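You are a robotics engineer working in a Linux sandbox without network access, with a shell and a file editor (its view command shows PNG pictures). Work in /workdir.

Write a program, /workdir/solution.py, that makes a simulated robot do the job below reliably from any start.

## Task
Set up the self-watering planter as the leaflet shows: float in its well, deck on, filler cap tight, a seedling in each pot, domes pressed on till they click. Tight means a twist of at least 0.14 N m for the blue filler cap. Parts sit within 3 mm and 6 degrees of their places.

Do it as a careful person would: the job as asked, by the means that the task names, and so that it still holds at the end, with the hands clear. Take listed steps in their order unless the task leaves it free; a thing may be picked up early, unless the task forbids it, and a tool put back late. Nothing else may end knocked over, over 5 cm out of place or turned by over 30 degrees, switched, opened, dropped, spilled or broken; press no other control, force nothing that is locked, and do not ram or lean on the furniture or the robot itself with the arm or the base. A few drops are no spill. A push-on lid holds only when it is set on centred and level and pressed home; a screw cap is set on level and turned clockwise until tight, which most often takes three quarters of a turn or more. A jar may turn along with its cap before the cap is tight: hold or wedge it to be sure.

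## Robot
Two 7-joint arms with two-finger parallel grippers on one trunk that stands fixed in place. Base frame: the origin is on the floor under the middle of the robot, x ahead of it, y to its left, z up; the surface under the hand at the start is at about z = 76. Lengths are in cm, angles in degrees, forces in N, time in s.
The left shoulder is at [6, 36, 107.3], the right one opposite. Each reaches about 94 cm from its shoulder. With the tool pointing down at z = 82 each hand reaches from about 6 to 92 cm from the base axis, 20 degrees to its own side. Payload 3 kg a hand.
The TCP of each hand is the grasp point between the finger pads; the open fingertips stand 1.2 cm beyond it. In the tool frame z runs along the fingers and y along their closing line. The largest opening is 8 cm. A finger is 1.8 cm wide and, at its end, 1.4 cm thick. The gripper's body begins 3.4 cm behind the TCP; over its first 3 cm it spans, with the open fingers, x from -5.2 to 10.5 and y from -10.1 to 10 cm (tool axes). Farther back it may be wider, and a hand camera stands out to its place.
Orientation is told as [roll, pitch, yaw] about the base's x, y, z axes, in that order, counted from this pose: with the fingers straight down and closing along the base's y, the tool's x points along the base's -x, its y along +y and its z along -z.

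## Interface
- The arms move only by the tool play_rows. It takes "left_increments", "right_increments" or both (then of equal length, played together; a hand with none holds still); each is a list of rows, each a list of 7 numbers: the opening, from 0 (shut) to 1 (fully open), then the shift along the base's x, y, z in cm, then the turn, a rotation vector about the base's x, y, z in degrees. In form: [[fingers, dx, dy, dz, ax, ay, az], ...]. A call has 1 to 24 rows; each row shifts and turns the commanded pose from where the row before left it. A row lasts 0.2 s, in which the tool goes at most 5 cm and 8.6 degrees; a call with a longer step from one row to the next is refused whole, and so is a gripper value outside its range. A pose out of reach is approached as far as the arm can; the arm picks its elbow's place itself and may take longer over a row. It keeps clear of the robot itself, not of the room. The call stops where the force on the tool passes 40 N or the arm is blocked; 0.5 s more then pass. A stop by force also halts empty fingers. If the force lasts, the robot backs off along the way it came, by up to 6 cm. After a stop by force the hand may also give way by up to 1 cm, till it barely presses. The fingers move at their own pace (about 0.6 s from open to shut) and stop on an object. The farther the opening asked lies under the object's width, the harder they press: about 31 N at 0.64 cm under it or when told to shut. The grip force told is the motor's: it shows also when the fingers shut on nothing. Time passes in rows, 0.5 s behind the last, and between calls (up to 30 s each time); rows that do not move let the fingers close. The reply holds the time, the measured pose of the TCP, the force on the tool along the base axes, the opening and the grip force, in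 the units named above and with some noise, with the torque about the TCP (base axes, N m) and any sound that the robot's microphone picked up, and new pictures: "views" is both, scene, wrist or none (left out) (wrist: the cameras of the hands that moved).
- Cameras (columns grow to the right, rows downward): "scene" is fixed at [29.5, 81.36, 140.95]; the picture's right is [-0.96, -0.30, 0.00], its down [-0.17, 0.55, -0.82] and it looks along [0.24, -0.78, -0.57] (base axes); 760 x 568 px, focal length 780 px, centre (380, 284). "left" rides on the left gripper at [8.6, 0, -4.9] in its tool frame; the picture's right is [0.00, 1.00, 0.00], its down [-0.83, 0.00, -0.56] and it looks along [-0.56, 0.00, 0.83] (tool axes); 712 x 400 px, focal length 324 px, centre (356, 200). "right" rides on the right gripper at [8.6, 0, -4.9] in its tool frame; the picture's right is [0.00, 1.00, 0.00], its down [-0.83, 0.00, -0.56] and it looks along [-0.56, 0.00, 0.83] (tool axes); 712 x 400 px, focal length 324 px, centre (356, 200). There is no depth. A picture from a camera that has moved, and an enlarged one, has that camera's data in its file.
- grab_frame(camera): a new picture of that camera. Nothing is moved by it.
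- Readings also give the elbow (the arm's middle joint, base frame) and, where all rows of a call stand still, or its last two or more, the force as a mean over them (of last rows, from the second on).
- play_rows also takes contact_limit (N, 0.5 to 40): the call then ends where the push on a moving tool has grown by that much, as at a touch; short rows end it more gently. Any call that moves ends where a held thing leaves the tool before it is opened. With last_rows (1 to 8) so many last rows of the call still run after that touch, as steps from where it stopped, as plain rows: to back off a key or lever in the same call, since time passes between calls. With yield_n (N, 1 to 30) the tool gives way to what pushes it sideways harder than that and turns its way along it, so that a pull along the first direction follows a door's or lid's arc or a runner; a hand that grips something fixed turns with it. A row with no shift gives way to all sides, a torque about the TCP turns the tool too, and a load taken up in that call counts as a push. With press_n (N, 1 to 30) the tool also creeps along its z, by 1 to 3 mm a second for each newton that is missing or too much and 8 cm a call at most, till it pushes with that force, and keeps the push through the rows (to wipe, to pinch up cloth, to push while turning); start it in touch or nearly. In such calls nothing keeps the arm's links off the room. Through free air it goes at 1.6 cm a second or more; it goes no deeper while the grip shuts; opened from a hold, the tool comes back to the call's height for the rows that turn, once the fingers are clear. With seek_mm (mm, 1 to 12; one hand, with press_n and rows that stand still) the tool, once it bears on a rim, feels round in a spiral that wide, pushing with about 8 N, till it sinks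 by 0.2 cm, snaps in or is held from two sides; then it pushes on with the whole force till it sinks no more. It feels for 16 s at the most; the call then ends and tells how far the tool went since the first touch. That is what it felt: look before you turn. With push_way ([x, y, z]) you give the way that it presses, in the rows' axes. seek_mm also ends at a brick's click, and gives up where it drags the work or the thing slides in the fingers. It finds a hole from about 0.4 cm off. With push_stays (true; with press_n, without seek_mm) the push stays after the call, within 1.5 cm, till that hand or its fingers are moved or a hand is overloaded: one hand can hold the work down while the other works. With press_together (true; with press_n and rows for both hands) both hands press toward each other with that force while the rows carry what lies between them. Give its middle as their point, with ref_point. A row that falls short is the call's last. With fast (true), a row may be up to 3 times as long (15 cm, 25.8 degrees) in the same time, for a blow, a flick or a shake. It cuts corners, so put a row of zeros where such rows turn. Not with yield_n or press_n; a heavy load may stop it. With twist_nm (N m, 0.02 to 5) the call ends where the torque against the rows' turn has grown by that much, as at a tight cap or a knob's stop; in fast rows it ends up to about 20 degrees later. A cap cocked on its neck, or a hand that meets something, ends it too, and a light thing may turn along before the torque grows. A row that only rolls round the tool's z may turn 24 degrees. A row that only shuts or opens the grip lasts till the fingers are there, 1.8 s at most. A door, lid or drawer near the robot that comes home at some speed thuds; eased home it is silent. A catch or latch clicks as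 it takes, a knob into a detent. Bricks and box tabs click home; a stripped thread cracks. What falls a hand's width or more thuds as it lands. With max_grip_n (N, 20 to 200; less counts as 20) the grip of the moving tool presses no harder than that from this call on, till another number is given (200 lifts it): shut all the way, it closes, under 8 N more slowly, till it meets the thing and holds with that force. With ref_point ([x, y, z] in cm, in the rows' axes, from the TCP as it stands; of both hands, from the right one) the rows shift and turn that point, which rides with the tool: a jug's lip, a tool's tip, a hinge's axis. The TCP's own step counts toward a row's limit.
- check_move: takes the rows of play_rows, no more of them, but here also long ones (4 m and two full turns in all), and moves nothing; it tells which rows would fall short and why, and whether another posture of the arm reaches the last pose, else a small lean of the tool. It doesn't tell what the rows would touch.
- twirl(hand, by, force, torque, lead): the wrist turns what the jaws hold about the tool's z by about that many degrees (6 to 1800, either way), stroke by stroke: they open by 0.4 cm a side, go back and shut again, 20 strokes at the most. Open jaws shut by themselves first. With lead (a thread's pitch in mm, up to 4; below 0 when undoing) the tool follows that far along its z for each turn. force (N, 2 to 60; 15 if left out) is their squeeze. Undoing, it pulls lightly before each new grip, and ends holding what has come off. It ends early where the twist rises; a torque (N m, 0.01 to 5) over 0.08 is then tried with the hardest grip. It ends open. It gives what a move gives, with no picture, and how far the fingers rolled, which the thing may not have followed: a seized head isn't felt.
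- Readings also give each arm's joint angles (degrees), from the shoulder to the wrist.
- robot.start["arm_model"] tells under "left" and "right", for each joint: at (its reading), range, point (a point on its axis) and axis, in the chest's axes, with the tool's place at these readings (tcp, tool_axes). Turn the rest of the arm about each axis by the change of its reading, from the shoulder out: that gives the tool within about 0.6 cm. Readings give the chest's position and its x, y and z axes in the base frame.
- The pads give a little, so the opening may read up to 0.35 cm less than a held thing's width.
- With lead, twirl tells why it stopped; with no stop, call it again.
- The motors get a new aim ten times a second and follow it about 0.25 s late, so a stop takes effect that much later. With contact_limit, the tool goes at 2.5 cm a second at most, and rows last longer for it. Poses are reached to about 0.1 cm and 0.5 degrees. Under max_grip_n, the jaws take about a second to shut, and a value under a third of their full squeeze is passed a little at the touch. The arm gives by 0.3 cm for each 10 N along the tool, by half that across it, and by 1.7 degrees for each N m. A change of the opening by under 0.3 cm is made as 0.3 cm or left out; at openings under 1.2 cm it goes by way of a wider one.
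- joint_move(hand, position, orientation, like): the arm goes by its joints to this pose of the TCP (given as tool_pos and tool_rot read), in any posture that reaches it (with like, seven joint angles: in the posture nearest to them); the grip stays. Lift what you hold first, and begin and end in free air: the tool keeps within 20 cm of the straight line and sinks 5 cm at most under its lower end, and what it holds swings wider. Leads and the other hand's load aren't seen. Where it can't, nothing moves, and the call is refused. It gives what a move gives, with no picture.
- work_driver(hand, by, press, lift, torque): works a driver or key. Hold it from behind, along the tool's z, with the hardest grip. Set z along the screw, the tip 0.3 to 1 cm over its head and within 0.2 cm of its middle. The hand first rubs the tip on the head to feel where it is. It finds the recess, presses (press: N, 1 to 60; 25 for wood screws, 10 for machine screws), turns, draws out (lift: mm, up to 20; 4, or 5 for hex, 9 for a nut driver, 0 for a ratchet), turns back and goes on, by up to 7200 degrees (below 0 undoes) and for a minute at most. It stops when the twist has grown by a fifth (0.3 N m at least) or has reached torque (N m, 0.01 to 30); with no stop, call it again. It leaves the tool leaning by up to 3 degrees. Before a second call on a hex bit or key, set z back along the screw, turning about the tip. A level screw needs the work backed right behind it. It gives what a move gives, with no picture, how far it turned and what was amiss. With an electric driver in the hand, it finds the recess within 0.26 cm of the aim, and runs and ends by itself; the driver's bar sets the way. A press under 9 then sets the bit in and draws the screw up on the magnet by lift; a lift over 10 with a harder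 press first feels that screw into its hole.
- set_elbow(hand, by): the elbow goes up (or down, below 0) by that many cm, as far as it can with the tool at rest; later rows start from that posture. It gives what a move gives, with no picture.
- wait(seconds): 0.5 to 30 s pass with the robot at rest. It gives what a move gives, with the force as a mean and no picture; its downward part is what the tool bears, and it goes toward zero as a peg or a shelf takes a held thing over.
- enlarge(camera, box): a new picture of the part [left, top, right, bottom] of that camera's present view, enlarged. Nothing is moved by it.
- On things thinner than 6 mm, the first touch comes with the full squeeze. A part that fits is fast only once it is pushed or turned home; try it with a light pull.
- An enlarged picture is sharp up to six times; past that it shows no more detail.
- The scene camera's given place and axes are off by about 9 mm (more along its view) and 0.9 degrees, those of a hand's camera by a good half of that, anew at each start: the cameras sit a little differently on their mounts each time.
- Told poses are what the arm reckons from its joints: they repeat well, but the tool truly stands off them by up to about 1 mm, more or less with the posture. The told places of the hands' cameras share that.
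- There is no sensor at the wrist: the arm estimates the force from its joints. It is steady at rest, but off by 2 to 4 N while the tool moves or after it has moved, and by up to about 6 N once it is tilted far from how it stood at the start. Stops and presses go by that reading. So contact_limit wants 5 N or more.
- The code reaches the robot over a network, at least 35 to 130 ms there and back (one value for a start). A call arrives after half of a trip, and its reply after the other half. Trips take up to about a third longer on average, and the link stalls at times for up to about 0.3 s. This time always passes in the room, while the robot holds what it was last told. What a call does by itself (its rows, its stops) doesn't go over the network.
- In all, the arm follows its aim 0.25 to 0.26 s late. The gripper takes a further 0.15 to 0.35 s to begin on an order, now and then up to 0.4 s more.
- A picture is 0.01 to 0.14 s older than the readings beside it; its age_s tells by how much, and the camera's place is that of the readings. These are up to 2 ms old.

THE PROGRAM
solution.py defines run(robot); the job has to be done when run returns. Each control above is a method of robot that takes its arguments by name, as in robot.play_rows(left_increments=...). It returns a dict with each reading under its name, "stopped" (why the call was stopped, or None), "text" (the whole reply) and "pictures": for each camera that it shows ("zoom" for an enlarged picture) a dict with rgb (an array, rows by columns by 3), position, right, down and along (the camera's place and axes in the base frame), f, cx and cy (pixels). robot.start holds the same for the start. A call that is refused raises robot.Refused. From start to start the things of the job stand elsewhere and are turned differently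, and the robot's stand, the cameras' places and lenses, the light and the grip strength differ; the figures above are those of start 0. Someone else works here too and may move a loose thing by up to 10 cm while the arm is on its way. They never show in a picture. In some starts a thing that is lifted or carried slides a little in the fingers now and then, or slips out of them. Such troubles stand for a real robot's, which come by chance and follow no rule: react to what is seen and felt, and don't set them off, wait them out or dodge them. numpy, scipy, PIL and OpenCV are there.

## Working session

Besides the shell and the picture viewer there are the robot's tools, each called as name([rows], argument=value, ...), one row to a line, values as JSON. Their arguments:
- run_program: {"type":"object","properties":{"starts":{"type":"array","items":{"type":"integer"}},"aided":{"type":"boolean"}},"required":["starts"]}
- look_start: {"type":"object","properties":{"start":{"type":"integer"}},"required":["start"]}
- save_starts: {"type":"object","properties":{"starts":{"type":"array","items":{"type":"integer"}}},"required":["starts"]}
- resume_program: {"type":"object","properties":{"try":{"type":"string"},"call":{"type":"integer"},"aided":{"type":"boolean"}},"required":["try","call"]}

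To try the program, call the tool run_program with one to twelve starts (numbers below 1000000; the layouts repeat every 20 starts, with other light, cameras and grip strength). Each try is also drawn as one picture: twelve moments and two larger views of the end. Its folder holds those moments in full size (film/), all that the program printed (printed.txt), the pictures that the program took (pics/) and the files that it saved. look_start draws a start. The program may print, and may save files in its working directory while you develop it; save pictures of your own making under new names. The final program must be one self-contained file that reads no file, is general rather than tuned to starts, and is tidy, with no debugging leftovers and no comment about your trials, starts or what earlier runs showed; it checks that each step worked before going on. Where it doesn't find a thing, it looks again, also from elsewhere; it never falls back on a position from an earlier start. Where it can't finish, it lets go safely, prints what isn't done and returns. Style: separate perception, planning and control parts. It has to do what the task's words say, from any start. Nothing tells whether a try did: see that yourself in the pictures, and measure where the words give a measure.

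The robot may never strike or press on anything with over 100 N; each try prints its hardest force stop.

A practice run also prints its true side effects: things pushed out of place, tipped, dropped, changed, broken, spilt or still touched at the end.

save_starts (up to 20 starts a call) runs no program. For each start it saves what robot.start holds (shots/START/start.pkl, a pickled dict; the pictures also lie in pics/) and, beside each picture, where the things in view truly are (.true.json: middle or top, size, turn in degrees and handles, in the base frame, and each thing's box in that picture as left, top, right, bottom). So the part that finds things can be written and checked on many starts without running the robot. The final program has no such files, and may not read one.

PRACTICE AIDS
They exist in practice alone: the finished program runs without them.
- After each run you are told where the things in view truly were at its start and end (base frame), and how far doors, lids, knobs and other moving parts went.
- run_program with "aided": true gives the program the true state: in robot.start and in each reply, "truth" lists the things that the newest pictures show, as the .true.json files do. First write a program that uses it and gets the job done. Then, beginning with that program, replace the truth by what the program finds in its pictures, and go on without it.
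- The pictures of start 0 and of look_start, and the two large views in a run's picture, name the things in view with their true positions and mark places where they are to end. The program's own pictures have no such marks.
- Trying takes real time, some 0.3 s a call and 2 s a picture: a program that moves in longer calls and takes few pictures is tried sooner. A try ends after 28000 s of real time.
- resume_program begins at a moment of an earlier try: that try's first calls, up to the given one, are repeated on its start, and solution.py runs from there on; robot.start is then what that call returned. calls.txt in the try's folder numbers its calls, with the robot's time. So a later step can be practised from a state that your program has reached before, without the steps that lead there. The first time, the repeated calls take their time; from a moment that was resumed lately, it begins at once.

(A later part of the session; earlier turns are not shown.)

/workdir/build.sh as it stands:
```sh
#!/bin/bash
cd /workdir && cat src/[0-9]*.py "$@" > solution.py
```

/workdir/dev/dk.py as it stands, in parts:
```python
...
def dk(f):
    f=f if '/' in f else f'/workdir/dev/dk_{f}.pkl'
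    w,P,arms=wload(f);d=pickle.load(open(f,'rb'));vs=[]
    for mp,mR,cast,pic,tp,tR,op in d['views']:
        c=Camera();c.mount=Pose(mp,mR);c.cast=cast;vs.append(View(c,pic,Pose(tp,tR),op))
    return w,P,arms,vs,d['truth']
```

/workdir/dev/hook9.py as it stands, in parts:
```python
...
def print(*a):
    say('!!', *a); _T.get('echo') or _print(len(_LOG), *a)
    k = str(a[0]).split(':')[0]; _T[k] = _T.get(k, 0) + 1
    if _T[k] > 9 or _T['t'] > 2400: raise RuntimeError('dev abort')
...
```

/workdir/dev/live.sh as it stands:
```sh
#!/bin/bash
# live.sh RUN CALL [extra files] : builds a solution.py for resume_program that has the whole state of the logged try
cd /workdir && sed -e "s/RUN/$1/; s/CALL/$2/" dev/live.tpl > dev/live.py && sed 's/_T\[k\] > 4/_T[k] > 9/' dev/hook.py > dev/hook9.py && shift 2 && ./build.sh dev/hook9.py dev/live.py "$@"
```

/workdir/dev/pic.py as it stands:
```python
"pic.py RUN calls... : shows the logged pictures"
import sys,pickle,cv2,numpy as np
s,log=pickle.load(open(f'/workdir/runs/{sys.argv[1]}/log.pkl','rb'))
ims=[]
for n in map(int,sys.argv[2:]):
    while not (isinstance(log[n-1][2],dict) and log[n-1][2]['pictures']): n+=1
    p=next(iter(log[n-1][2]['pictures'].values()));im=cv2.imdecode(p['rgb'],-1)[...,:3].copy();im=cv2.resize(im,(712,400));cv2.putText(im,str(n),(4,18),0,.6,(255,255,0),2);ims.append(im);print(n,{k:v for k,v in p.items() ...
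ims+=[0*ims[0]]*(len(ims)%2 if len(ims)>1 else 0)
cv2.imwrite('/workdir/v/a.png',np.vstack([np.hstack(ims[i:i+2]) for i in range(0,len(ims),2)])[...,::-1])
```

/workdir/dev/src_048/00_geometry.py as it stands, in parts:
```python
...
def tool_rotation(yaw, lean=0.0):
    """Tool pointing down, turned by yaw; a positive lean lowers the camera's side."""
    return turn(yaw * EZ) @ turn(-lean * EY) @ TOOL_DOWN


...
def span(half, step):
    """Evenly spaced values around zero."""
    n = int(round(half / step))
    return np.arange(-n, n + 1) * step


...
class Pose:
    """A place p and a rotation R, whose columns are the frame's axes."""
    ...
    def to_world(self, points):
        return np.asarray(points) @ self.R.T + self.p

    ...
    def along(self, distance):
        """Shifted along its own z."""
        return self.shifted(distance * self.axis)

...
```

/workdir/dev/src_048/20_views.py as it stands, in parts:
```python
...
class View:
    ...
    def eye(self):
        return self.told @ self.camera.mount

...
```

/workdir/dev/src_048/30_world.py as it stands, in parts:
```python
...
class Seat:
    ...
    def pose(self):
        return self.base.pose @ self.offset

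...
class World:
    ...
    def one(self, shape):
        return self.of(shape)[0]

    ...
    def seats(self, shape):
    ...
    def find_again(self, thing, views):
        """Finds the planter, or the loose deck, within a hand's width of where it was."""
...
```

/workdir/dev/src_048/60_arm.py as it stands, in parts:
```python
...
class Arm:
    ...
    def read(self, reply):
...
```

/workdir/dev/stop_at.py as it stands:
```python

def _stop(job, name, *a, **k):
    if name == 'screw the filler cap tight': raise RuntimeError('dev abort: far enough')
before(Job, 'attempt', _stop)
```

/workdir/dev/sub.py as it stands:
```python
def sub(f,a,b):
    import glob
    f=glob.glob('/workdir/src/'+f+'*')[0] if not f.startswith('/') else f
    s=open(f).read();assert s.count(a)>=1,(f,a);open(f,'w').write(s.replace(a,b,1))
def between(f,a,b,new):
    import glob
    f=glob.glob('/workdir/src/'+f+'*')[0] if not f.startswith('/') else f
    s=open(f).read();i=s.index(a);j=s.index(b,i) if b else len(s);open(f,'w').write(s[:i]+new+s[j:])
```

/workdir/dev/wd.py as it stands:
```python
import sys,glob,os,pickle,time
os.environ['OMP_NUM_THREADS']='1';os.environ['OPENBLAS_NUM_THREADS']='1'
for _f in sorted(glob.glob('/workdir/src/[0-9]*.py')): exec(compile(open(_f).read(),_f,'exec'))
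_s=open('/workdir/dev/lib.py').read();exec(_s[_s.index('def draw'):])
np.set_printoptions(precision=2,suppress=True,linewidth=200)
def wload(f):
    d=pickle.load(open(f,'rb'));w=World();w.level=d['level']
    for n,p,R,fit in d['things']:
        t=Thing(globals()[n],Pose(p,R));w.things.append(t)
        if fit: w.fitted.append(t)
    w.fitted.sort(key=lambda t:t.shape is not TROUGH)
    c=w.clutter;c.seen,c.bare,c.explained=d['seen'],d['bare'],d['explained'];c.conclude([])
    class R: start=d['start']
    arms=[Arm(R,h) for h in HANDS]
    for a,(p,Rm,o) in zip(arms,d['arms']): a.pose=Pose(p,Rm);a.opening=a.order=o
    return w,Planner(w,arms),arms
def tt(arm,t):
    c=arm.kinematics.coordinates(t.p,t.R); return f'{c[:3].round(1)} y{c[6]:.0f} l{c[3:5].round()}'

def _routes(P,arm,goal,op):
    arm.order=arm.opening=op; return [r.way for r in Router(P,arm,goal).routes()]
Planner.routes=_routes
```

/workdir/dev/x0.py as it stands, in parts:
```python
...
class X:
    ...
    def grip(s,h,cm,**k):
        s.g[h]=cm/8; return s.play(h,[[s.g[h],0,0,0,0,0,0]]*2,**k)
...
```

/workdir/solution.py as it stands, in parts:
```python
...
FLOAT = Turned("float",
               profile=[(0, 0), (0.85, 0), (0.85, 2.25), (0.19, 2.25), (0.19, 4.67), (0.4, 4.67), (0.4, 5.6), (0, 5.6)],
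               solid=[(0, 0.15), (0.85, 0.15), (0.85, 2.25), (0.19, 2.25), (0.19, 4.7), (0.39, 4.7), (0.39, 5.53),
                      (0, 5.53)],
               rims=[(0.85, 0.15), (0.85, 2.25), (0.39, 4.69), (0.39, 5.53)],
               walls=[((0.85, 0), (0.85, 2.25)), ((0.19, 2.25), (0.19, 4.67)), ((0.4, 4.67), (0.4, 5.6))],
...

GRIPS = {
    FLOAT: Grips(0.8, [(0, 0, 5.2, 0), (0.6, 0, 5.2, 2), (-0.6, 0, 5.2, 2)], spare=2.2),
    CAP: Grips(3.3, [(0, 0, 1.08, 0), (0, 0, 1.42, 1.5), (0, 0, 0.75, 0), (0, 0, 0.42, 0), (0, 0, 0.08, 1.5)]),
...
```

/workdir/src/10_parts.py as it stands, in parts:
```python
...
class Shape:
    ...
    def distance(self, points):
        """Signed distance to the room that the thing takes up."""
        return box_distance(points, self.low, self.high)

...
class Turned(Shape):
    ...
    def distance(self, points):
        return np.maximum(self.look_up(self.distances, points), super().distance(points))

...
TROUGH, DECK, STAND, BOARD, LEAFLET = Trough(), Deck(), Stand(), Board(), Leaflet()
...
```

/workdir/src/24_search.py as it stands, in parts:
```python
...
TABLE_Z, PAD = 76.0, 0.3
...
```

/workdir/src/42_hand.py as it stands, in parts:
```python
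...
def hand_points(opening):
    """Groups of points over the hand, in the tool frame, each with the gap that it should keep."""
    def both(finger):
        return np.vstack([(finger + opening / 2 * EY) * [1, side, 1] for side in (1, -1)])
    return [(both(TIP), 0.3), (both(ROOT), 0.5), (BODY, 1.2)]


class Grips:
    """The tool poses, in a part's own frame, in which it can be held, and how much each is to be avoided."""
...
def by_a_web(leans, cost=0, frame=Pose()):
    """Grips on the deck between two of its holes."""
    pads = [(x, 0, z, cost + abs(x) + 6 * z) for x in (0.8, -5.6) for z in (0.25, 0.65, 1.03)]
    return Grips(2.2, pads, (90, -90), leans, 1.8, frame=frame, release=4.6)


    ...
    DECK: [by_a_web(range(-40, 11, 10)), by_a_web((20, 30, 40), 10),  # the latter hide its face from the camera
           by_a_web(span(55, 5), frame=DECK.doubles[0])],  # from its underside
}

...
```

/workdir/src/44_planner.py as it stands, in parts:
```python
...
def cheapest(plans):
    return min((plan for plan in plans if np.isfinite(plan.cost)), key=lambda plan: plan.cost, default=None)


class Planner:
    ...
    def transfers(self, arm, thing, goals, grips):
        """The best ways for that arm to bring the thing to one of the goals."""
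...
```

```bash
cd /workdir; for s in 6 16 12 0 9; do echo "=== $s"; sed -n '/== put the float/,$p' runs/052_start$s/trace.txt | grep -v "refit\|unwound" | cut -c1-170 | head -42; done
```

```text
=== 6
  118 102 == put the float in its well
  118 102 take right float w0.8 cost 3.9 [ 68.8 -19.3  81.5] y-15 l[ -3. -10.] -> [48.6  5.2 78. ] tilt 0>0
  175 120   held float m0.56 slid [-0.05  0.01 -0.06] [-0.01  0.    0.  ]  err[-0.04  0.08  0.1 ] tilt 0.2/0
  175 121   planter ['0.75']  err[-0.02  0.03  0.06] tilt 0.1/0 yaw-0.1
  175 121   base trough ['0.75'] [49.07 -5.17 80.06]  err[-0.03  0.03  0.06] tilt 0.1/0 yaw-0.1
  184 125   lowered left 0.04 off [0.01 0.04 0.04] F [ 0.7 -1.3  2.7] op 0.75 dq 21
  188 128   planter ['0.77', '0.77']  err[-0.01  0.02  0.05] tilt 0.1/0 yaw-0.0
  188 128   seen_in float False [(0.52, 0.45, [0.03, 0.01, -0.01], 0.1), (0.64, 0.58, [0.18, -0.04, 0.48], 7.2)]
  188 128 !! To put the float in its well: the float does not sit as it should.
  211 142   planter ['0.76']  err[-0.    0.03  0.07] tilt 0.1/0 yaw-0.1
  211 142   seen_in float True [(0.58, 0.55, [0.02, -0.01, -0.04], 0.2), (0.59, 0.52, [-0.04, -0.17, 0.2], 2.2)]
  211 142 == put the deck on
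  211 142 take right deck w2.2 cost 10.4 [62.3 -5.8 79.6] y-0 l[-0. -0.] -> [49.1 -5.2 82.5] tilt 0>0
  246 164 FAULT dropped [54.03 -5.19 89.7 ]  err[-1.57 -0.19  6.8 ] tilt 0.3/22 yaw12.9
  246 164 !! To put the deck on: the deck was dropped on purpose.
  266 179   found again deck s0.79 m0.77 n87 [55.5  -5.03 82.97] 1  err[-0.1  -0.03  0.07] tilt 22.5/22 yaw-0.4
  266 179 take left deck w2.2 cost 19.9 [50.4 -5.1 85.4] y-89 l[-1. 23.] -> [49.1 -5.2 82.5] tilt 23>0
  327 201 FAULT dropped [52.12 -3.98 89.04]  err[-7.88 -0.18 10.14] tilt 6.9/12 yaw-17.1
  327 201 !! To put the deck on: the deck was dropped on purpose.
  351 218   found again deck s0.77 m0.77 n42 [59.98 -3.76 78.94] 82  err[-0.02  0.04  0.04] tilt 11.8/12 yaw-0.1
  351 218 !! To put the deck on: no deck can be grasped.
  378 230   found again deck s0.81 m0.81 n32 [59.99 -3.77 78.94] 82  err[-0.01  0.03  0.04] tilt 12.1/12 yaw-0.1
  378 230 !! To put the deck on: no deck can be grasped.
  405 242   found again deck s0.80 m0.80 n32 [60.   -3.76 78.94] 82  err[0.   0.04 0.04] tilt 12.1/12 yaw-0.1
  405 242 !! To put the deck on: no deck can be grasped.
  431 254   found again deck s0.80 m0.79 n32 [59.99 -3.75 78.94] 82  err[-0.01  0.05  0.04] tilt 12.1/12 yaw-0.0
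  431 254 !! To put the deck on: no deck can be grasped.
  458 266   found again deck s0.81 m0.81 n32 [59.99 -3.74 78.94] 82  err[-0.01  0.06  0.04] tilt 12.1/12 yaw-0.0
  458 266 !! To put the deck on: no deck can be grasped.
  494 282   found again deck s0.80 m0.80 n32 [59.99 -3.75 78.95] 82  err[-0.01  0.05  0.05] tilt 12.0/12 yaw-0.1
  494 282 !! To put the deck on: no deck can be grasped.
  520 294   found again deck s0.81 m0.81 n32 [59.98 -3.75 78.93] 82  err[-0.02  0.05  0.03] tilt 12.0/12 yaw-0.1
  520 294 !! To put the deck on: no deck can be grasped.
  546 306   found again deck s0.80 m0.80 n32 [59.98 -3.75 78.94] 82  err[-0.02  0.05  0.04] tilt 12.1/12 yaw-0.1
  546 306 !! To put the deck on: no deck can be grasped.
  546 306 Traceback (most recent call last):
  File "solution.py", line 2441, in attempt
    action()
    ~~~~~~^^
  File "solution.py", line 2493, in fit
    arm = self.take_for(seat)
  File "solution.py", line 2482, in take_for
=== 16
  181 126 == put the float in its well
  181 126 take right float w0.8 cost 5.7 [ 83.5 -26.9  81.5] y-30 l[-10. -17.] -> [65.6 -6.4 77.9] tilt 0>0
  207 143   held float m0.62 slid [-0.02  0.03 -0.02] [ 0.   -0.01 -0.  ]  err[-0.   -0.01  0.03] tilt 0.3/0
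  207 144   planter ['0.83']  err[-0.1   0.06  0.02] tilt 0.1/0 yaw-0.3
  207 144   base trough ['0.85'] [66.    3.96 80.02]  err[-0.1   0.06  0.02] tilt 0.1/0 yaw-0.3
  216 148   lowered left 0.03 off [ 0.06 -0.03  0.03] F [-0.8  0.7  1.8] op 0.7 dq 11
  220 151   planter ['0.79']  err[-0.08  0.06  0.01] tilt 0.0/0 yaw-0.4
  220 151   seen_in float True [(0.59, 0.53, [0.01, 0.03, -0.01], 0.1), (0.59, 0.53, [-0.4, 0.41, -0.27], 2.3)]
  220 151 == put the deck on
  220 151 take left deck w2.2 cost 6.7 [77.3  4.3 79.6] y0 l[ 0. -0.] -> [66.   4.  82.4] tilt 0>0
  249 172 FAULT dropped [66.    4.01 89.56]  err[-9.3  -1.79 11.66] tilt 0.4/178 yaw-5.5
  249 172 !! To put the deck on: the deck was dropped on purpose.
  268 187   found again deck s0.79 m0.77 n96 [75.23  5.84 77.85] -86  err[-0.07  0.04 -0.05] tilt 178.4/178 yaw0.5
  268 187 take left deck w2.2 cost 7.4 [75.3  5.1 79. ] y4 l[-2. -0.] -> [69.9 10.8 83.4] tilt 178>180
  307 204   held deck m0.77 slid [ 0.01 -0.04 -0.01] [-0.04 -0.04  0.  ]  err[-0.03  0.02 -0.08] tilt 179.8/180 yaw-0.5
  313 208   lowered left -0.00 off [ 0.01 -0.02 -0.  ] F [-0.5  0.6  0.6] op 2.08 dq 1
  317 211 take left deck w2.2 cost 28.4 [69.2 11.1 83.7] y87 l[-50.   2.] -> [62.7 11.1 85.8] tilt 180>70
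  350 230   held deck m0.84 slid [-0.05  0.03  0.03] [ 0.04  0.01 -0.13]  err[ 0.01 -0.07 -0.04] tilt 69.8/70 yaw-0.1
  357 234   lowered left 0.03 off [ 0.01 -0.02  0.03] F [-1.  -1.6  2.4] op 2.62 dq 12
  365 238 !! To put the deck on: the deck is no longer as it was seen.
  384 250   found again deck s0.80 m0.78 n108 [65.18 13.92 82.69] 40  err[-0.02  0.02 -0.01] tilt 176.9/177 yaw-0.0
  384 250 take left deck w2.2 cost 29.9 [65.6 14.5 84.5] y-51 l[-36. -33.] -> [62.7 11.1 85.8] tilt 177>70
  402 257 !! To put the deck on: the deck is no longer as it was seen.
  423 270   found again deck s0.81 m0.80 n44 [65.15 13.92 82.72] 40  err[-0.05  0.02  0.02] tilt 176.9/177 yaw-0.0
  423 270 take left deck w2.2 cost 11.2 [65.7 14.3 84.7] y-50 l[ 3. -1.] -> [62.7 11.1 83.4] tilt 177>180
  452 287   held deck m0.80 slid [-0.03  0.03 -0.01] [0.09 0.02 0.03]  err[-0.01  0.03 -0.09] tilt 179.7/180 yaw-0.3
  458 291   lowered left -0.04 off [-0.   -0.07 -0.04] F [ 0.1 -0.7 -0.6] op 2.08 dq 15
  461 294 take left deck w2.2 cost 24.9 [63.5 11.3 83.7] y-92 l[-50.   2.] -> [62.7 11.1 85.8] tilt 180>70
  471 301 !! To put the deck on: the deck is no longer as it was seen.
  492 314   found again deck s0.84 m0.83 n43 [62.71 11.03 82.29] -2  err[ 0.01  0.03 -0.01] tilt 180.0/180 yaw-0.1
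  492 314 take left deck w2.2 cost 26.7 [57.1 11.  83.7] y-92 l[50. -2.] -> [62.6  8.1 85.8] tilt 180>70
  504 317 !! To put the deck on: a seedling is no longer where it was seen.
  516 326   parts seedling [([56.3, 24.1, 77.6], 0.6, 84)] doubt
  534 338   accept parts seedling True s0.54 [56.31 24.06 77.56]  err[-0.09  0.06 -0.04] tilt 83.3/84
  534 338 take left deck w2.2 cost 26.7 [57.1 11.  83.7] y-92 l[50. -2.] -> [62.6  8.1 85.8] tilt 180>70
  560 355   held deck m0.68 slid [-0.02  0.02  0.02] [-0.09  0.01  0.18]  err[ 0.06 -0.11 -0.04] tilt 69.9/70 yaw-3.1
  566 359   lowered left -0.00 off [ 0.03  0.07 -0.  ] F [-1.3 -1.2  1.9] op 2.13 dq 17
  574 363 !! To put the deck on: the deck is no longer as it was seen.
  597 378   found again deck s0.79 m0.77 n129 [53.57 11.64 81.06] 14  err[-0.03  0.04 -0.04] tilt 18.0/18 yaw0.1
  597 378 take right deck w2.2 cost 5.0 [54.5 11.8 80.8] y103 l[ -1. -18.] -> [66.   4.  82.4] tilt 18>0
  642 398   held deck m0.82 slid [ 0.06 -0.02  0.03] [-0.01 -0.01 -0.03]  err[ 0.04 -0.04 -0.01] tilt 0.3/0 yaw-0.1
  642 399   planter ['0.84']  err[-0.04  0.05  0.02] tilt 0.1/0 yaw-0.4
=== 12
  178 126 == put the float in its well
  178 126 take right float w0.8 cost 9.4 [ 79.8 -27.   81.5] y-15 l[ -5. -19.] -> [64.7 -5.6 77.9] tilt 0>0
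  212 146   held float m0.65 slid [-0.02 -0.03 -0.02] [-0.02 -0.01  0.01]  err[-0.   -0.02 -0.  ] tilt 0.3/0
  212 147   planter ['0.77', '0.77']  err[ 0.03 -0.02 -0.04] tilt 0.1/0 yaw0.2
  212 147   base trough ['0.81'] [65.04  4.87 79.96]  err[ 0.04 -0.03 -0.04] tilt 0.1/0 yaw0.2
  221 151   lowered left 0.07 off [0.04 0.14 0.07] F [0.7 1.1 2.3] op 0.73 dq 2
  225 154   planter ['0.77', '0.77']  err[ 0.03 -0.   -0.04] tilt 0.1/0 yaw0.1
  225 154   seen_in float True [(0.61, 0.55, [-0.05, -0.01, 0.02], 0.1), (0.59, 0.53, [-0.28, 0.15, -0.21], 0.8)]
  225 154 == put the deck on
  225 154 take left deck w2.2 cost 6.7 [77.3  4.2 79.6] y0 l[-0. -0.] -> [65.   4.9 82.4] tilt 0>0
  254 174 FAULT dropped [65.99  4.87 88.99]  err[-8.21  0.47 11.09] tilt 0.3/178 yaw-4.5
  254 174 !! To put the deck on: the deck was dropped on purpose.
  273 189   found again deck s0.88 m0.89 n42 [74.23  4.35 77.89] -87  err[ 0.03 -0.05 -0.01] tilt 178.3/178 yaw-0.1
  273 189 take left deck w2.2 cost 7.4 [74.3  3.6 79. ] y3 l[-2. -1.] -> [68.8 11.8 83.4] tilt 178>180
  307 206   held deck m0.78 slid [-0.08  0.03  0.01] [-0.06  0.03  0.12]  err[-0.02  0.03 -0.05] tilt 179.6/179 yaw0.0
  313 210   lowered left 0.05 off [0.07 0.02 0.05] F [-0.2  1.1 -3.5] op 2.12 dq 2
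  317 213 take right deck w2.2 cost 28.2 [74.5 11.4 83.7] y-92 l[50. -1.] -> [61.4  3.  85.8] tilt 180>70
  353 233   held deck m0.65 slid [-0.12 -0.12 -0.02] [ 0.12  0.01 -0.25]  err[0.03 0.08 0.02] tilt 70.1/70 yaw3.1
  360 237   lowered left 0.06 off [-0.05 -0.07  0.06] F [ 2.   1.4 -0.6] op 2.12 dq 79
  368 241 !! To put the deck on: the deck is no longer as it was seen.
  397 257   found again deck s0.86 m0.84 n129 [52.72  1.2  81.17] -19  err[ 0.02 -0.1  -0.03] tilt 18.4/18 yaw-0.4
  397 257 take right deck w2.2 cost 4.4 [53.6  0.9 80.9] y71 l[ -1. -18.] -> [65.   4.9 82.4] tilt 18>0
  445 277   held deck m0.78 slid [-0.02 -0.03  0.03] [ 0.02  0.02 -0.27]  err[ 0.02 -0.07 -0.04] tilt 0.3/0 yaw0.4
  445 278   planter ['0.82', '0.82']  err[ 0.02 -0.05 -0.03] tilt 0.1/0 yaw0.1
  445 278   base trough ['0.84'] [65.03  4.85 79.97]  err[ 0.03 -0.05 -0.03] tilt 0.1/0 yaw0.1
  452 282   lowered left 0.04 off [ 0.03 -0.01  0.04] F [ 0.7  0.5 -1.6] op 2.09 dq 1
  456 285   seen_in deck True [(0.84, 0.87, [0.02, -0.04, 0.02], 0.3), (0.84, 0.87, [0.04, -0.06, 0.04], 0.3)]
  456 285 Traceback (most recent call last):
  File "solution.py", line 2651, in run
    try: _run(Spy(robot))
         ~~~~^^^^^^^^^^^^
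  File "solution.py", line 2573, in run
    Job(robot).run()
    ~~~~~~~~~~~~~~^^
  File "solution.py", line 2427, in run
    while steps and self.attempt(*steps[0]):
                    ~~~~~~~~~~~~^^^^^^^^^^^
  File "solution.py", line 2620, in new
    f(*a, **k); return old(*a, **k)
    ~^^^^^^^^^
  File "solution.py", line 2677, in _stop
    if name == 'screw the filler cap tight': raise RuntimeError('dev abort: far enough')
=== 0
  117 102 == put the float in its well
  117 102 take right float w0.8 cost 9.3 [ 70.3 -14.   81.4] y-15 l[ -5. -19.] -> [51.2 -5.3 77.9] tilt 0>0
  173 120   held float m0.64 slid [-0.05 -0.   -0.05] [-0.04 -0.01  0.01]  err[-0.01 -0.03  0.  ] tilt 0.4/1
  173 121   planter ['0.71', '0.71', '0.43', '0.71', '0.31', '0.43', '0.71', '0.29', '0.41', '0.56', '0.31']  err[0.01 0.05 0.03] tilt 0.2/0 yaw0.1
  173 121   base trough ['0.73'] [51.3   5.04 80.03]  err[0.   0.04 0.03] tilt 0.2/0 yaw0.1
  182 125   lowered left 0.06 off [0.01 0.04 0.06] F [ 0.1 -0.4  1.4] op 0.72 dq 56
  186 128   planter ['0.69', '0.39', '0.70', '0.42', '0.39', '0.69', '0.41', '0.35', '0.55', '0.56']  err[0.01 0.05 0.04] tilt 0.2/0 yaw0.1
  186 128   seen_in float True [(0.54, 0.47, [-0.02, 0.0, 0.01], 0.1), (0.5, 0.44, [-0.3, 0.08, -0.24], 1.9)]
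  186 128 == put the deck on
  186 128 take left deck w2.2 cost 6.8 [62.2  4.3 79.6] y0 l[0. 0.] -> [51.3  5.  82.4] tilt 0>0
  221 149 FAULT dropped [51.36  5.06 89.57]  err[-9.74  0.06 11.67] tilt 0.1/178 yaw-6.8
  221 149 !! To put the deck on: the deck was dropped on purpose.
  240 164   found again deck s0.79 m0.77 n96 [60.96  5.16 77.77] -83  err[-0.14  0.16 -0.13] tilt 178.6/178 yaw0.3
  240 164 take left deck w2.2 cost 9.4 [61.   4.4 78.9] y7 l[ -0. -10.] -> [54.9  9.  83.4] tilt 179>180
  278 181   held deck m0.69 slid [ 0.1  -0.03 -0.06] [ 0.07 -0.25 -0.25]  err[-0.01  0.12 -0.  ] tilt 179.6/179 yaw0.6
  284 185   lowered left 0.01 off [0.02 0.04 0.01] F [ 1.3 -0.2 -0.5] op 2.16 dq 9
  288 188 take left deck w2.2 cost 29.7 [60.6  9.3 83.7] y90 l[-45.   0.] -> [47.7  6.  85.9] tilt 180>70
  323 207   held deck m0.74 slid [0.03 0.07 0.13] [-0.14  0.01 -0.98]  err[ 0.11 -0.09 -0.03] tilt 70.3/70 yaw-1.3
  329 211   lowered left -0.02 off [ 0.02  0.05 -0.02] F [ 1.2 -3.6 -0.7] op 2.14 dq 29
  337 215 !! To put the deck on: the deck is no longer as it was seen.
  357 228   found again deck s0.76 m0.73 n130 [38.91  9.22 81.16] 22  err[-0.09  0.12  0.06] tilt 18.3/18 yaw0.4
  357 228 take right deck w2.2 cost 5.1 [39.8  9.5 80.9] y111 l[ -0. -18.] -> [51.3  5.  82.4] tilt 18>0
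  409 249   held deck m0.80 slid [-0.01 -0.02  0.02] [ 0.06  0.04 -0.33]  err[0.04 0.01 0.01] tilt 0.4/0 yaw0.3
  409 250   planter ['0.84']  err[0.01 0.01 0.02] tilt 0.3/0 yaw0.1
  409 250   base trough ['0.85'] [51.29  5.01 80.01]  err[-0.01  0.01  0.01] tilt 0.2/0 yaw0.1
  417 254    play_rows {'contact_limit': 6.0} stopped in row 14 (right hand): the force on the tool changed by as much as was asked [51.35, 4.35, 83.19] [0.1, 0.3, 0.0]
  424 257   lowered left 0.00 off [-0.   -0.03  0.  ] F [ 0.2  1.5 -0.6] op 2.11 dq 3
  428 260   seen_in deck True [(0.79, 0.8, [-0.01, -0.02, -0.03], 0.3), (0.8, 0.81, [-0.0, -0.03, -0.05], 0.6)]
  428 260 Traceback (most recent call last):
  File "solution.py", line 2651, in run
    try: _run(Spy(robot))
         ~~~~^^^^^^^^^^^^
  File "solution.py", line 2573, in run
    Job(robot).run()
    ~~~~~~~~~~~~~~^^
  File "solution.py", line 2427, in run
    while steps and self.attempt(*steps[0]):
                    ~~~~~~~~~~~~^^^^^^^^^^^
  File "solution.py", line 2620, in new
    f(*a, **k); return old(*a, **k)
    ~^^^^^^^^^
  File "solution.py", line 2677, in _stop
=== 9
  187 126 == put the float in its well
  187 126 take right float w0.8 cost 11.0 [ 77.1 -13.4  81.5] y0 l[ -0. -20.] -> [ 55.  -11.8  77.9] tilt 0>0
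  214 143   held float m0.64 slid [0.01 0.03 0.01] [-0.01 -0.    0.  ]  err[-0.04 -0.07 -0.07] tilt 0.5/1
  214 144   planter ['0.59', '0.80']  err[-0.07 -0.02 -0.01] tilt 0.0/0 yaw0.2
  214 144   base trough ['0.78'] [54.93 -0.91 79.98]  err[-0.07 -0.01 -0.02] tilt 0.0/0 yaw0.2
  223 148   lowered left -0.01 off [-0.    0.06 -0.01] F [-0.9  0.7  2.6] op 0.74 dq 39
  227 151   planter ['0.77']  err[-0.05  0.01 -0.01] tilt 0.0/0 yaw0.2
  227 151   seen_in float True [(0.55, 0.48, [-0.0, -0.03, -0.0], 0.0), (0.54, 0.47, [-0.12, -0.06, -0.12], 0.7)]
  227 151 == put the deck on
  227 151 take right deck w2.2 cost 9.1 [67.2 -0.8 79.6] y0 l[-0. -0.] -> [54.9 -0.9 82.4] tilt 0>0
  260 172 FAULT dropped [55.97 -0.85 88.97]  err[-5.93 -0.25  9.37] tilt 0.4/32 yaw0.5
  260 172 !! To put the deck on: the deck was dropped on purpose.
  275 186   found again deck s0.82 m0.84 n97 [61.83 -0.7  79.57] -90  err[-0.07 -0.1  -0.03] tilt 32.2/32 yaw0.2
  275 186 take right deck w2.2 cost 12.3 [61.4 -1.5 79.2] y180 l[-0.  2.] -> [54.9 -0.9 82.4] tilt 32>0
  329 203    play_rows {} stopped in row 5 (right hand): the held thing left the tool; the commanded pose is now the measured one [61.3, -1.48, 89.06] [0.7, 0.7, 0.2]
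  330 204 !! To put the deck on: the deck slipped out of the fingers.
  351 218   found again deck s0.79 m0.79 n43 [61.7  -0.85 79.53] -90  err[-0.2  -0.05 -0.07] tilt 28.5/30 yaw0.3
  351 218 take right deck w2.2 cost 9.2 [61.5 -1.7 79.1] y0 l[-0. 28.] -> [54.9 -0.9 82.4] tilt 28>0
  391 236   held deck m0.82 slid [-0.02 -0.05  0.03] [ 0.04  0.03 -0.13]  err[-0.06 -0.07  0.  ] tilt 0.3/0 yaw-0.5
  391 237   planter ['0.84', '0.84']  err[-0.08 -0.06 -0.  ] tilt 0.0/0 yaw0.2
  391 237   base trough ['0.83'] [54.82 -0.96 80.  ]  err[-0.08 -0.06 -0.  ] tilt 0.1/0 yaw0.2
  398 241   lowered left -0.02 off [ 0.02 -0.04 -0.02] F [-1.  -0.2  1. ] op 2.11 dq 1
  402 244   seen_in deck True [(0.79, 0.85, [0.01, 0.01, 0.01], 0.1), (0.79, 0.85, [0.02, 0.01, 0.01], 0.2)]
  402 244 Traceback (most recent call last):
  File "solution.py", line 2651, in run
    try: _run(Spy(robot))
         ~~~~^^^^^^^^^^^^
  File "solution.py", line 2573, in run
    Job(robot).run()
    ~~~~~~~~~~~~~~^^
  File "solution.py", line 2427, in run
    while steps and self.attempt(*steps[0]):
                    ~~~~~~~~~~~~^^^^^^^^^^^
  File "solution.py", line 2620, in new
    f(*a, **k); return old(*a, **k)
    ~^^^^^^^^^
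  File "solution.py", line 2677, in _stop
    if name == 'screw the filler cap tight': raise RuntimeError('dev abort: far enough')
                                             ^^^^^^^^^^^^^^^^^^^^^^^^^^^^^^^^^^^^^^^^^^^
RuntimeError: dev abort: far enough
```

```bash
cd /workdir && ./build.sh && cat dev/t90.py dev/dk.py; timeout 550 python dev/t90.py 052_start6 own 2>&1 | tail -5; ls dev/dk_052*; python dev/pic.py 052_start6 218
```

```text
"dump find_again cases of a run: t90.py RUN [own]"
import sys
RUN0=sys.argv[1]
a,b=open('/workdir/dev/replay.py').read().split("_T['echo']=True")
sys.argv=['x',RUN0,'quiet']+sys.argv[2:]
exec(a)
names={id(v):k for k,v in globals().items() if k.isupper()};SEEN=[]
def dump(w,t,vs):
    tr=[q for q in _T['truth'] if 'deck' in q['name']]
    if t.shape is not DECK or not tr: return
    key=tuple(np.round(tr[0]['centre']))
    SEEN.append(key)
    if SEEN.count(key)>2: raise End
    pickle.dump(dict(things=[(names[id(x.shape)],x.pose.p,x.pose.R,x in w.fitted) for x in w.things],level=w.level,truth=tr[0],
      views=[(v.camera.mount.p,v.camera.mount.R,v.camera.cast,dict(rgb=v.rgb,position=v.told.p,right=v.told.R[:,0],down=v.told.R[:,1],along=v.told.R[:,2],f=v.f,cx=v.centre[0]+.5,cy=v.centre[1]+.5),v.tool.p,v.tool.R,norm(v.fingers[0].pose.p-v.fingers[2].pose.p)) for v in vs],
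      seen=w.clutter.seen,bare=w.clutter.bare,explained=w.clutter.explained,start=pickle.load(open(RUN+'/log.pkl','rb'))[0],arms=[(a.pose.p,a.pose.R,a.opening) for a in STATE['job'].mover.arms]),
      open(f'/workdir/dev/dk_{RUN0}_{len(_LOG)}.pkl','wb'))
before(World,'find_again',dump)
exec("_T['echo']=True"+b)
exec(open('/workdir/dev/wd.py').read())
def dk(f):
    f=f if '/' in f else f'/workdir/dev/dk_{f}.pkl'
    w,P,arms=wload(f);d=pickle.load(open(f,'rb'));vs=[]
    for mp,mR,cast,pic,tp,tR,op in d['views']:
        c=Camera();c.mount=Pose(mp,mR);c.cast=cast;vs.append(View(c,pic,Pose(tp,tR),op))
    return w,P,arms,vs,d['truth']
dev/dk_052_start6_179.pkl
dev/dk_052_start6_218.pkl
dev/dk_052_start6_230.pkl
218 {'position': array([ 48.13,   2.92, 126.25]), 'right': array([0.8652, 0.5014, 0.0029]), 'down': array([ 0.4899, -0.8465,  0.2087]), 'along': array([ 0.1071, -0.1791, -0.978 ]), 'f': 323.6, 'cx': 356.0, 'cy': 200.0, 'age_s': 0.041}
```

View /workdir/v/a.png

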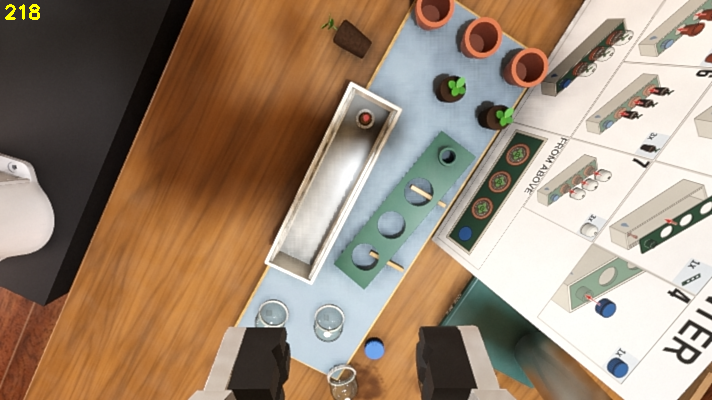

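```bash
cd /workdir && cat > dev/t95.py <<'EOF'
exec(open('/workdir/dev/dk.py').read())
w,P,arms,vs,tr=dk(sys.argv[1]);d=w.one(DECK);w.find_again(d,vs)
print(d.pose.p,d.pose.tilt,[ (t.name,round(float(t.distance(d.skin).min()),2)) for t in w.things if t is not d and t.distance(d.skin).min()<3])
for x in (0.8,-5.6):
  for z in (0.25,0.65,1.03,1.1,1.15):
    g=d.pose@Pose([x,0,z],tool_rotation(90,0)).along(-PAD)
    print(x,z,[(t.name,[round(float(t.distance(g.to_world(p)).min()),2) for p,_ in hand_points(4.0)]) for t in w.things if t.distance(g.p)<6])
seat=w.seats(DECK)[0]
for z in (1.03,1.1,1.15):
    G=Grips(2.2,[(x,0,z,0) for x in (0.8,-5.6)],(90,-90),range(-40,41,10),1.8,release=4.6)
    p=cheapest(pl for a in arms for pl in P.transfers(a,d,[seat.pose],G))
    print(z,p and (p.arm.hand,p.pick_cost,p.cost,p.grip.along(PAD).p,tt(p.arm,d.pose@p.grip)))
EOF
python dev/t95.py 052_start6_218
```

```text
[60.2  -3.81 77.9 ] 11.761214605062202 [('work board', 0.15), ('trough', 1.92), ('leaflet', 2.38), ("deck's stand", -0.19)]
0.8 0.25 [('work board', [0.06, 1.79, 4.24]), ('deck', [0.6, 0.65, 1.83]), ("deck's stand", [-0.35, 0.46, 3.22])]
0.8 0.65 [('work board', [0.45, 2.18, 4.63]), ('deck', [0.6, 1.05, 2.23]), ("deck's stand", [-0.35, 0.85, 3.62])]
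0.8 1.03 [('work board', [0.82, 2.55, 5.0]), ('deck', [0.6, 1.43, 2.61]), ("deck's stand", [-0.27, 1.23, 4.0])]
0.8 1.1 [('work board', [0.89, 2.62, 5.07]), ('deck', [0.6, 1.5, 2.68]), ("deck's stand", [-0.26, 1.3, 4.07])]
0.8 1.15 [('work board', [0.94, 2.66, 5.12]), ('deck', [0.6, 1.55, 2.73]), ("deck's stand", [-0.21, 1.34, 4.12])]
-5.6 0.25 [('work board', [0.11, 1.84, 4.29]), ('deck', [0.6, 0.65, 3.45]), ("deck's stand", [-0.16, 0.88, 3.23])]
-5.6 0.65 [('work board', [0.5, 2.23, 4.68]), ('deck', [0.6, 1.05, 3.85]), ("deck's stand", [-0.14, 1.28, 3.63])]
-5.6 1.03 [('work board', [0.87, 2.6, 5.05]), ('deck', [0.6, 1.43, 4.23]), ("deck's stand", [-0.09, 1.66, 4.01])]
-5.6 1.1 [('work board', [0.94, 2.67, 5.12]), ('deck', [0.6, 1.5, 4.3]), ("deck's stand", [-0.03, 1.73, 4.07])]
-5.6 1.15 [('work board', [0.99, 2.72, 5.17]), ('deck', [0.6, 1.55, 4.35]), ("deck's stand", [0.02, 1.78, 4.12])]
1.03 None
1.1 None
1.15 None
```

```bash
cd /workdir && cat >> dev/t95.py <<'EOF'
G=Grips(2*DECK.NECK_OUTER,[(DECK.NECK_X,0,z,c) for z,c in ((1.6,0),(2.1,3))],range(0,360,15),span(30,10))
p=cheapest(pl for a in arms for pl in P.transfers(a,d,[seat.pose],G))
print('neck',p and (p.arm.hand,p.pick_cost,p.cost,p.grip.along(PAD).p,tt(p.arm,d.pose@p.grip),tt(p.arm,p.goal@p.grip),p.grip.to_world(p.arm.eye.p)))
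EOF
python dev/t95.py 052_start6_218 | tail -1; grep -n "def held" -A22 src/24_search.py
```

```text
neck ('left', np.float64(6.865923938383751), np.float64(7.324728671217691), array([10.4,  0. ,  2.1]), '[61.2  6.6 80.1] y-38 l[ 4. -4.]', '[48.6  5.2 84.9] y-27 l[5. 9.]', array([14.07,  6.52,  8.74]))
123:    def held(self, pose, tool):
124-        """The thing between the fingers: as expected, or slid and turned about their closing line.
125-
126-        One picture tells depth poorly, so the thing counts as unmoved unless it shows beside its place.
127-        """
128-        def fitted(start, shift, turned, axes=tool.R):
129-            return self.fitted(Belief(start, shift, (0.1, turned, 0.1 if self.shape.round else 2), axes))
130-
131-        sight = tool.to_local(pose.to_world(self.shape.middle)) - tool.to_local(self.views[0].eye.p)
132-        axes = tool.R @ turn(np.degrees(np.arctan2(sight[0], sight[2])) * EY)
133-        thing = fitted(pose, (0.1, 0.05, 0.004), 0.1, axes) if self.shape.round else fitted(pose, 0.1, 0.1)
134-        slid, turned = fitted(pose, (0.15, 0.05, 0.1), 0.1), fitted(pose, (0.15, 0.05, 0.1), 4.0)
135-        if abs((thing.pose.p - pose.p) @ axes[:, 0]) > 0.2 or slid.match > thing.match + 0.1:
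136-            thing = slid
137-        if turned.match > slid.match + 0.04 and angle_between(turned.pose.axis, pose.axis) > 2.5:
138-            thing = turned
139-        if thing.match < 0.75:
140-            pivot = tool.along(PAD)
141-            poses = [pivot @ Pose(R=turn(by * EY)) @ pivot.inverse() @ pose for by in span(40, 4)]
142-            starts = [self.nudged(poses, grid(span(1.4, 0.2), (0,), span(1.4, 0.2)) @ tool.R.T, 0.2)]
143-            if self.shape is DECK:  # its long edges are easily taken for each other
144-                starts += [start.shifted(-drop * EZ) for start in poses for drop in (0, 0.45, 0.9)]
145-            far = max((fitted(start, (0.15, 0.05, 0.1), 4.0) for start in starts), key=lambda fit: fit.match)
```

```bash
cd /workdir && python - <<'EOF'
exec(open('/workdir/dev/sub.py').read())
sub('42','''           by_a_web(span(55, 5), frame=DECK.doubles[0])],  # from its underside
''','''           by_a_web(span(55, 5), frame=DECK.doubles[0]),  # from its underside
           Grips(2 * DECK.NECK_OUTER, [(DECK.NECK_X, 0, 1.7, 25)], range(0, 360, 15), span(30, 10))],
''')
EOF
cat dev/live.tpl; sed -n 216,221p runs/052_start6/calls.txt; echo "_FAULTS=[]" > dev/nofault.py; dev/live.sh 052_start6 217 dev/fault.py dev/stop_at.py; python -c "import solution"
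```

```text
class Relive:
    "feeds a logged try up to a call, then goes on with the real robot"
    def __init__(s, robot, run, n):
        s.robot, s.Refused, s.i = robot, robot.Refused, 0
        s.start, s.log = pickle.load(open(f'/workdir/runs/{run}/log.pkl', 'rb')); s.log = s.log[:n]
    def __getattr__(s, name):
        def call(**k):
            while s.i < len(s.log) and (s.log[s.i][0] != name or (name == 'play_rows' and set(k) != set(s.log[s.i][1]))):
                if name == 'check_move': return dict(text='every row is in reach')
                if name == 'play_rows' and s.log[s.i][0] != 'check_move' and not (s.log[s.i][0] == 'play_rows' and len(s.log[s.i][1]) == 1): return s.last
                s.i += 1
            if s.i >= len(s.log):
                if s.i == len(s.log): s.robot.wait(seconds=0.5); s.i += 1; say('LIVE')
                return getattr(s.robot, name)(**k)
            r = s.log[s.i][2]; s.i += 1
            if isinstance(r, str): raise s.Refused(r)
            if 'left_tool_pos' in r: s.last = r
            return {**r, 'pictures': {c: {**p, 'rgb': cv2.imdecode(p['rgb'], -1)} for c, p in r['pictures'].items()}}
        return call
_run2 = run
def run(robot): _run2(Relive(robot, 'RUN', CALL))
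216 348.2 s check_move
217 350.6 s play_rows
218 350.7 s grab_frame
219 359.4 s check_move
220 363.4 s play_rows
221 363.5 s grab_frame
```

resume_program(try="052_start6", call=217, aided=true)

```text
start 6: the program ran to its end; ended at 467 s after 43 calls; force stops 0; side effects: none; picture: runs/053_start6/film.png
truly, at the start (base frame, cm): white planter trough middle [49.1, -5.2, 80.0], turned 93.0 degrees; cork float middle [68.9, -19.3, 78.8], turned 64.0 degrees; green planter deck middle [62.3, -5.0, 79.3], turned -90.0 degrees; small clay pot middle [49.3, 21.2, 79.1], turned -90.0 degrees; basil seedling plug middle [41.0, 13.5, 77.6], turned -91.0 degrees; small clay pot middle [56.5, 21.2, 79.1], turned -90.0 degrees; basil seedling plug middle [56.5, 14.0, 80.4], turned -90.0 degrees; small clay pot middle [63.7, 21.2, 79.1], turned -90.0 degrees; basil seedling plug middle [63.7, 14.0, 80.4], turned -90.0 degrees; clear dome middle [51.1, -28.7, 79.4], turned 20.0 degrees; clear dome middle [59.4, -24.9, 79.4], turned 92.0 degrees; clear dome middle [67.2, -33.8, 79.0], turned -176.0 degrees; blue filler cap middle [68.8, -26.4, 76.7], turned 106.0 degrees; planter leaflet middle [76.4, 15.6, 89.3], turned -90.0 degrees; potting work board middle [56.5, -5.0, 77.1], turned -90.0 degrees; soda stand head middle [83.0, -13.0, 114.5], slid to 0.0 (shut 0.0, open 15.0)
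truly, at the end (base frame, cm): white planter trough middle [49.1, -5.2, 80.0], turned 93.0 degrees; cork float middle [48.6, 5.2, 80.7], turned 169.0 degrees; green planter deck middle [49.1, -5.2, 83.4], turned 93.0 degrees; small clay pot middle [49.3, 21.2, 79.1], turned -90.0 degrees; basil seedling plug middle [41.0, 13.5, 77.6], turned -91.0 degrees; small clay pot middle [56.5, 21.2, 79.1], turned -90.0 degrees; basil seedling plug middle [56.5, 14.0, 80.4], turned -90.0 degrees; small clay pot middle [63.7, 21.2, 79.1], turned -90.0 degrees; basil seedling plug middle [63.7, 14.0, 80.4], turned -90.0 degrees; clear dome middle [51.1, -28.7, 79.4], turned 20.0 degrees; clear dome middle [59.4, -24.9, 79.4], turned 92.0 degrees; clear dome middle [67.2, -33.8, 79.0], turned -176.0 degrees; blue filler cap middle [68.8, -26.4, 76.7], turned 106.0 degrees; potting work board middle [56.5, -5.0, 77.1], turned -90.0 degrees; planter leaflet middle [76.5, 15.6, 89.3], turned -90.0 degrees; coffee pot middle [57.0, -46.3, 80.5], turned 90.0 degrees
truly, parts that move: soda stand head slides from 0 (shut) to 150 (open) mm: 0 at the start, 0 to 0 on the way, 0 at the end; lighter trigger slides from 0 (shut) to 3 (open) mm: -0 at the start, -0 to -0 on the way, -0 at the end; coffee mill crank turns from 0 (shut) to 360 (open) degrees: 0 at the start, 0 to 0 on the way, 0 at the end
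128 To put the float in its well: the float does not sit as it should.
164 To put the deck on: the deck was dropped on purpose.
201 To put the deck on: the deck was dropped on purpose.
218 To put the deck on: no deck can be grasped.
dev abort: far enough
calls 259 pictures 71 sim 467 real 207 cpu 120
```

```bash
cd /workdir && sed -n '/LIVE/,$p' runs/053_start6/trace.txt | cut -c1-170 | head -22
```

```text
  351 217 LIVE
  351 218   found again deck s0.77 m0.77 n43 [59.99 -3.75 78.9 ] 82  err[-0.01  0.05  0.  ] tilt 11.8/12 yaw-0.1
  351 218 !! To put the deck on: no deck can be grasped.
  409 230   found again deck s0.81 m0.81 n32 [59.99 -3.76 78.94] 82  err[-0.01  0.04  0.04] tilt 12.0/12 yaw-0.0
  409 230 take left deck w2.56 cost 35.3 [61.2  6.5 79.7] y-127 l[  6. -18.] -> [49.1 -5.2 82.5] tilt 12>0
  437 238   refit deck 1 s0.76 m0.82 n1 [60.03 -3.79 79.  ] t13  err[0.03 0.01 0.1 ] tilt 12.7/12 yaw-0.2
  442 241   refit deck 1 s0.68 m0.77 n1 [60.03 -3.77 79.01] t13  err[0.03 0.03 0.11] tilt 12.6/12 yaw-0.3
  442 241   refit deck 2 s0.81 m0.84 n1 [60.04 -3.78 79.01] t13  err[0.04 0.02 0.11] tilt 12.6/12 yaw-0.2
  455 251   held deck m0.69 slid [-0.02  0.04  0.05] [ 0.02 -0.04 -0.21]  err[ 0.12 -0.07  0.06] tilt 0.2/0 yaw0.3
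  455 252   planter ['0.80']  err[-0.01 -0.03  0.05] tilt 0.1/0 yaw-0.3
  455 252   base trough ['0.79'] [49.09 -5.24 80.05]  err[-0.01 -0.04  0.05] tilt 0.1/0 yaw-0.3
  464 256   lowered left -0.05 off [ 0.05  0.   -0.05] F [-1.6 -1.5  1.6] op 2.44 dq 30
  467 259   seen_in deck True [(0.71, 0.76, [0.12, -0.08, 0.07], 0.8), (0.75, 0.81, [0.28, -0.12, 0.14], 1.9)]
  467 259 Traceback (most recent call last):
  File "solution.py", line 2652, in run
    try: _run(Spy(robot))
         ~~~~^^^^^^^^^^^^
  File "solution.py", line 2574, in run
    Job(robot).run()
    ~~~~~~~~~~~~~~^^
  File "solution.py", line 2428, in run
    while steps and self.attempt(*steps[0]):
```

```bash
cd /workdir && python - <<'EOF'
exec(open('/workdir/dev/sub.py').read())
sub('42','''           Grips(2 * DECK.NECK_OUTER, [(DECK.NECK_X, 0, 1.7, 25)], range(0, 360, 15), span(30, 10))],
''','''           by_the_neck(cost=25)],
''')
sub('42','''GRIPS = {
    FLOAT: Grips(0.8''','''def by_the_neck(cost):
    """Grips on the deck's filler neck."""
    pads = [(DECK.NECK_X, 0, 1.7, cost), (DECK.NECK_X, 0, 2.1, cost + 3)]
    return Grips(2 * DECK.NECK_OUTER, pads, range(0, 360, 15), span(30, 10))


GRIPS = {
    FLOAT: Grips(0.8''')
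EOF
./build.sh; python dev/unused.py; awk 'length>120' solution.py; python -c "import solution"; grep -n "say(\|_FAULT\|Relive\|open(\|truth" solution.py; wc -l solution.py; rm -rf dev/src_054; cp -r src dev/src_054; md5sum solution.py
```

```text
never read: []
unused in curves {'eye'}
1133:    def is_open(self, points):
1791:        bare = np.all(world.clutter.is_open(around) | (world.one(BOARD).distance(around) < 0.2), axis=1)
2580 solution.py
e5158ab379f14da8931bc1a20a53637a  solution.py
```

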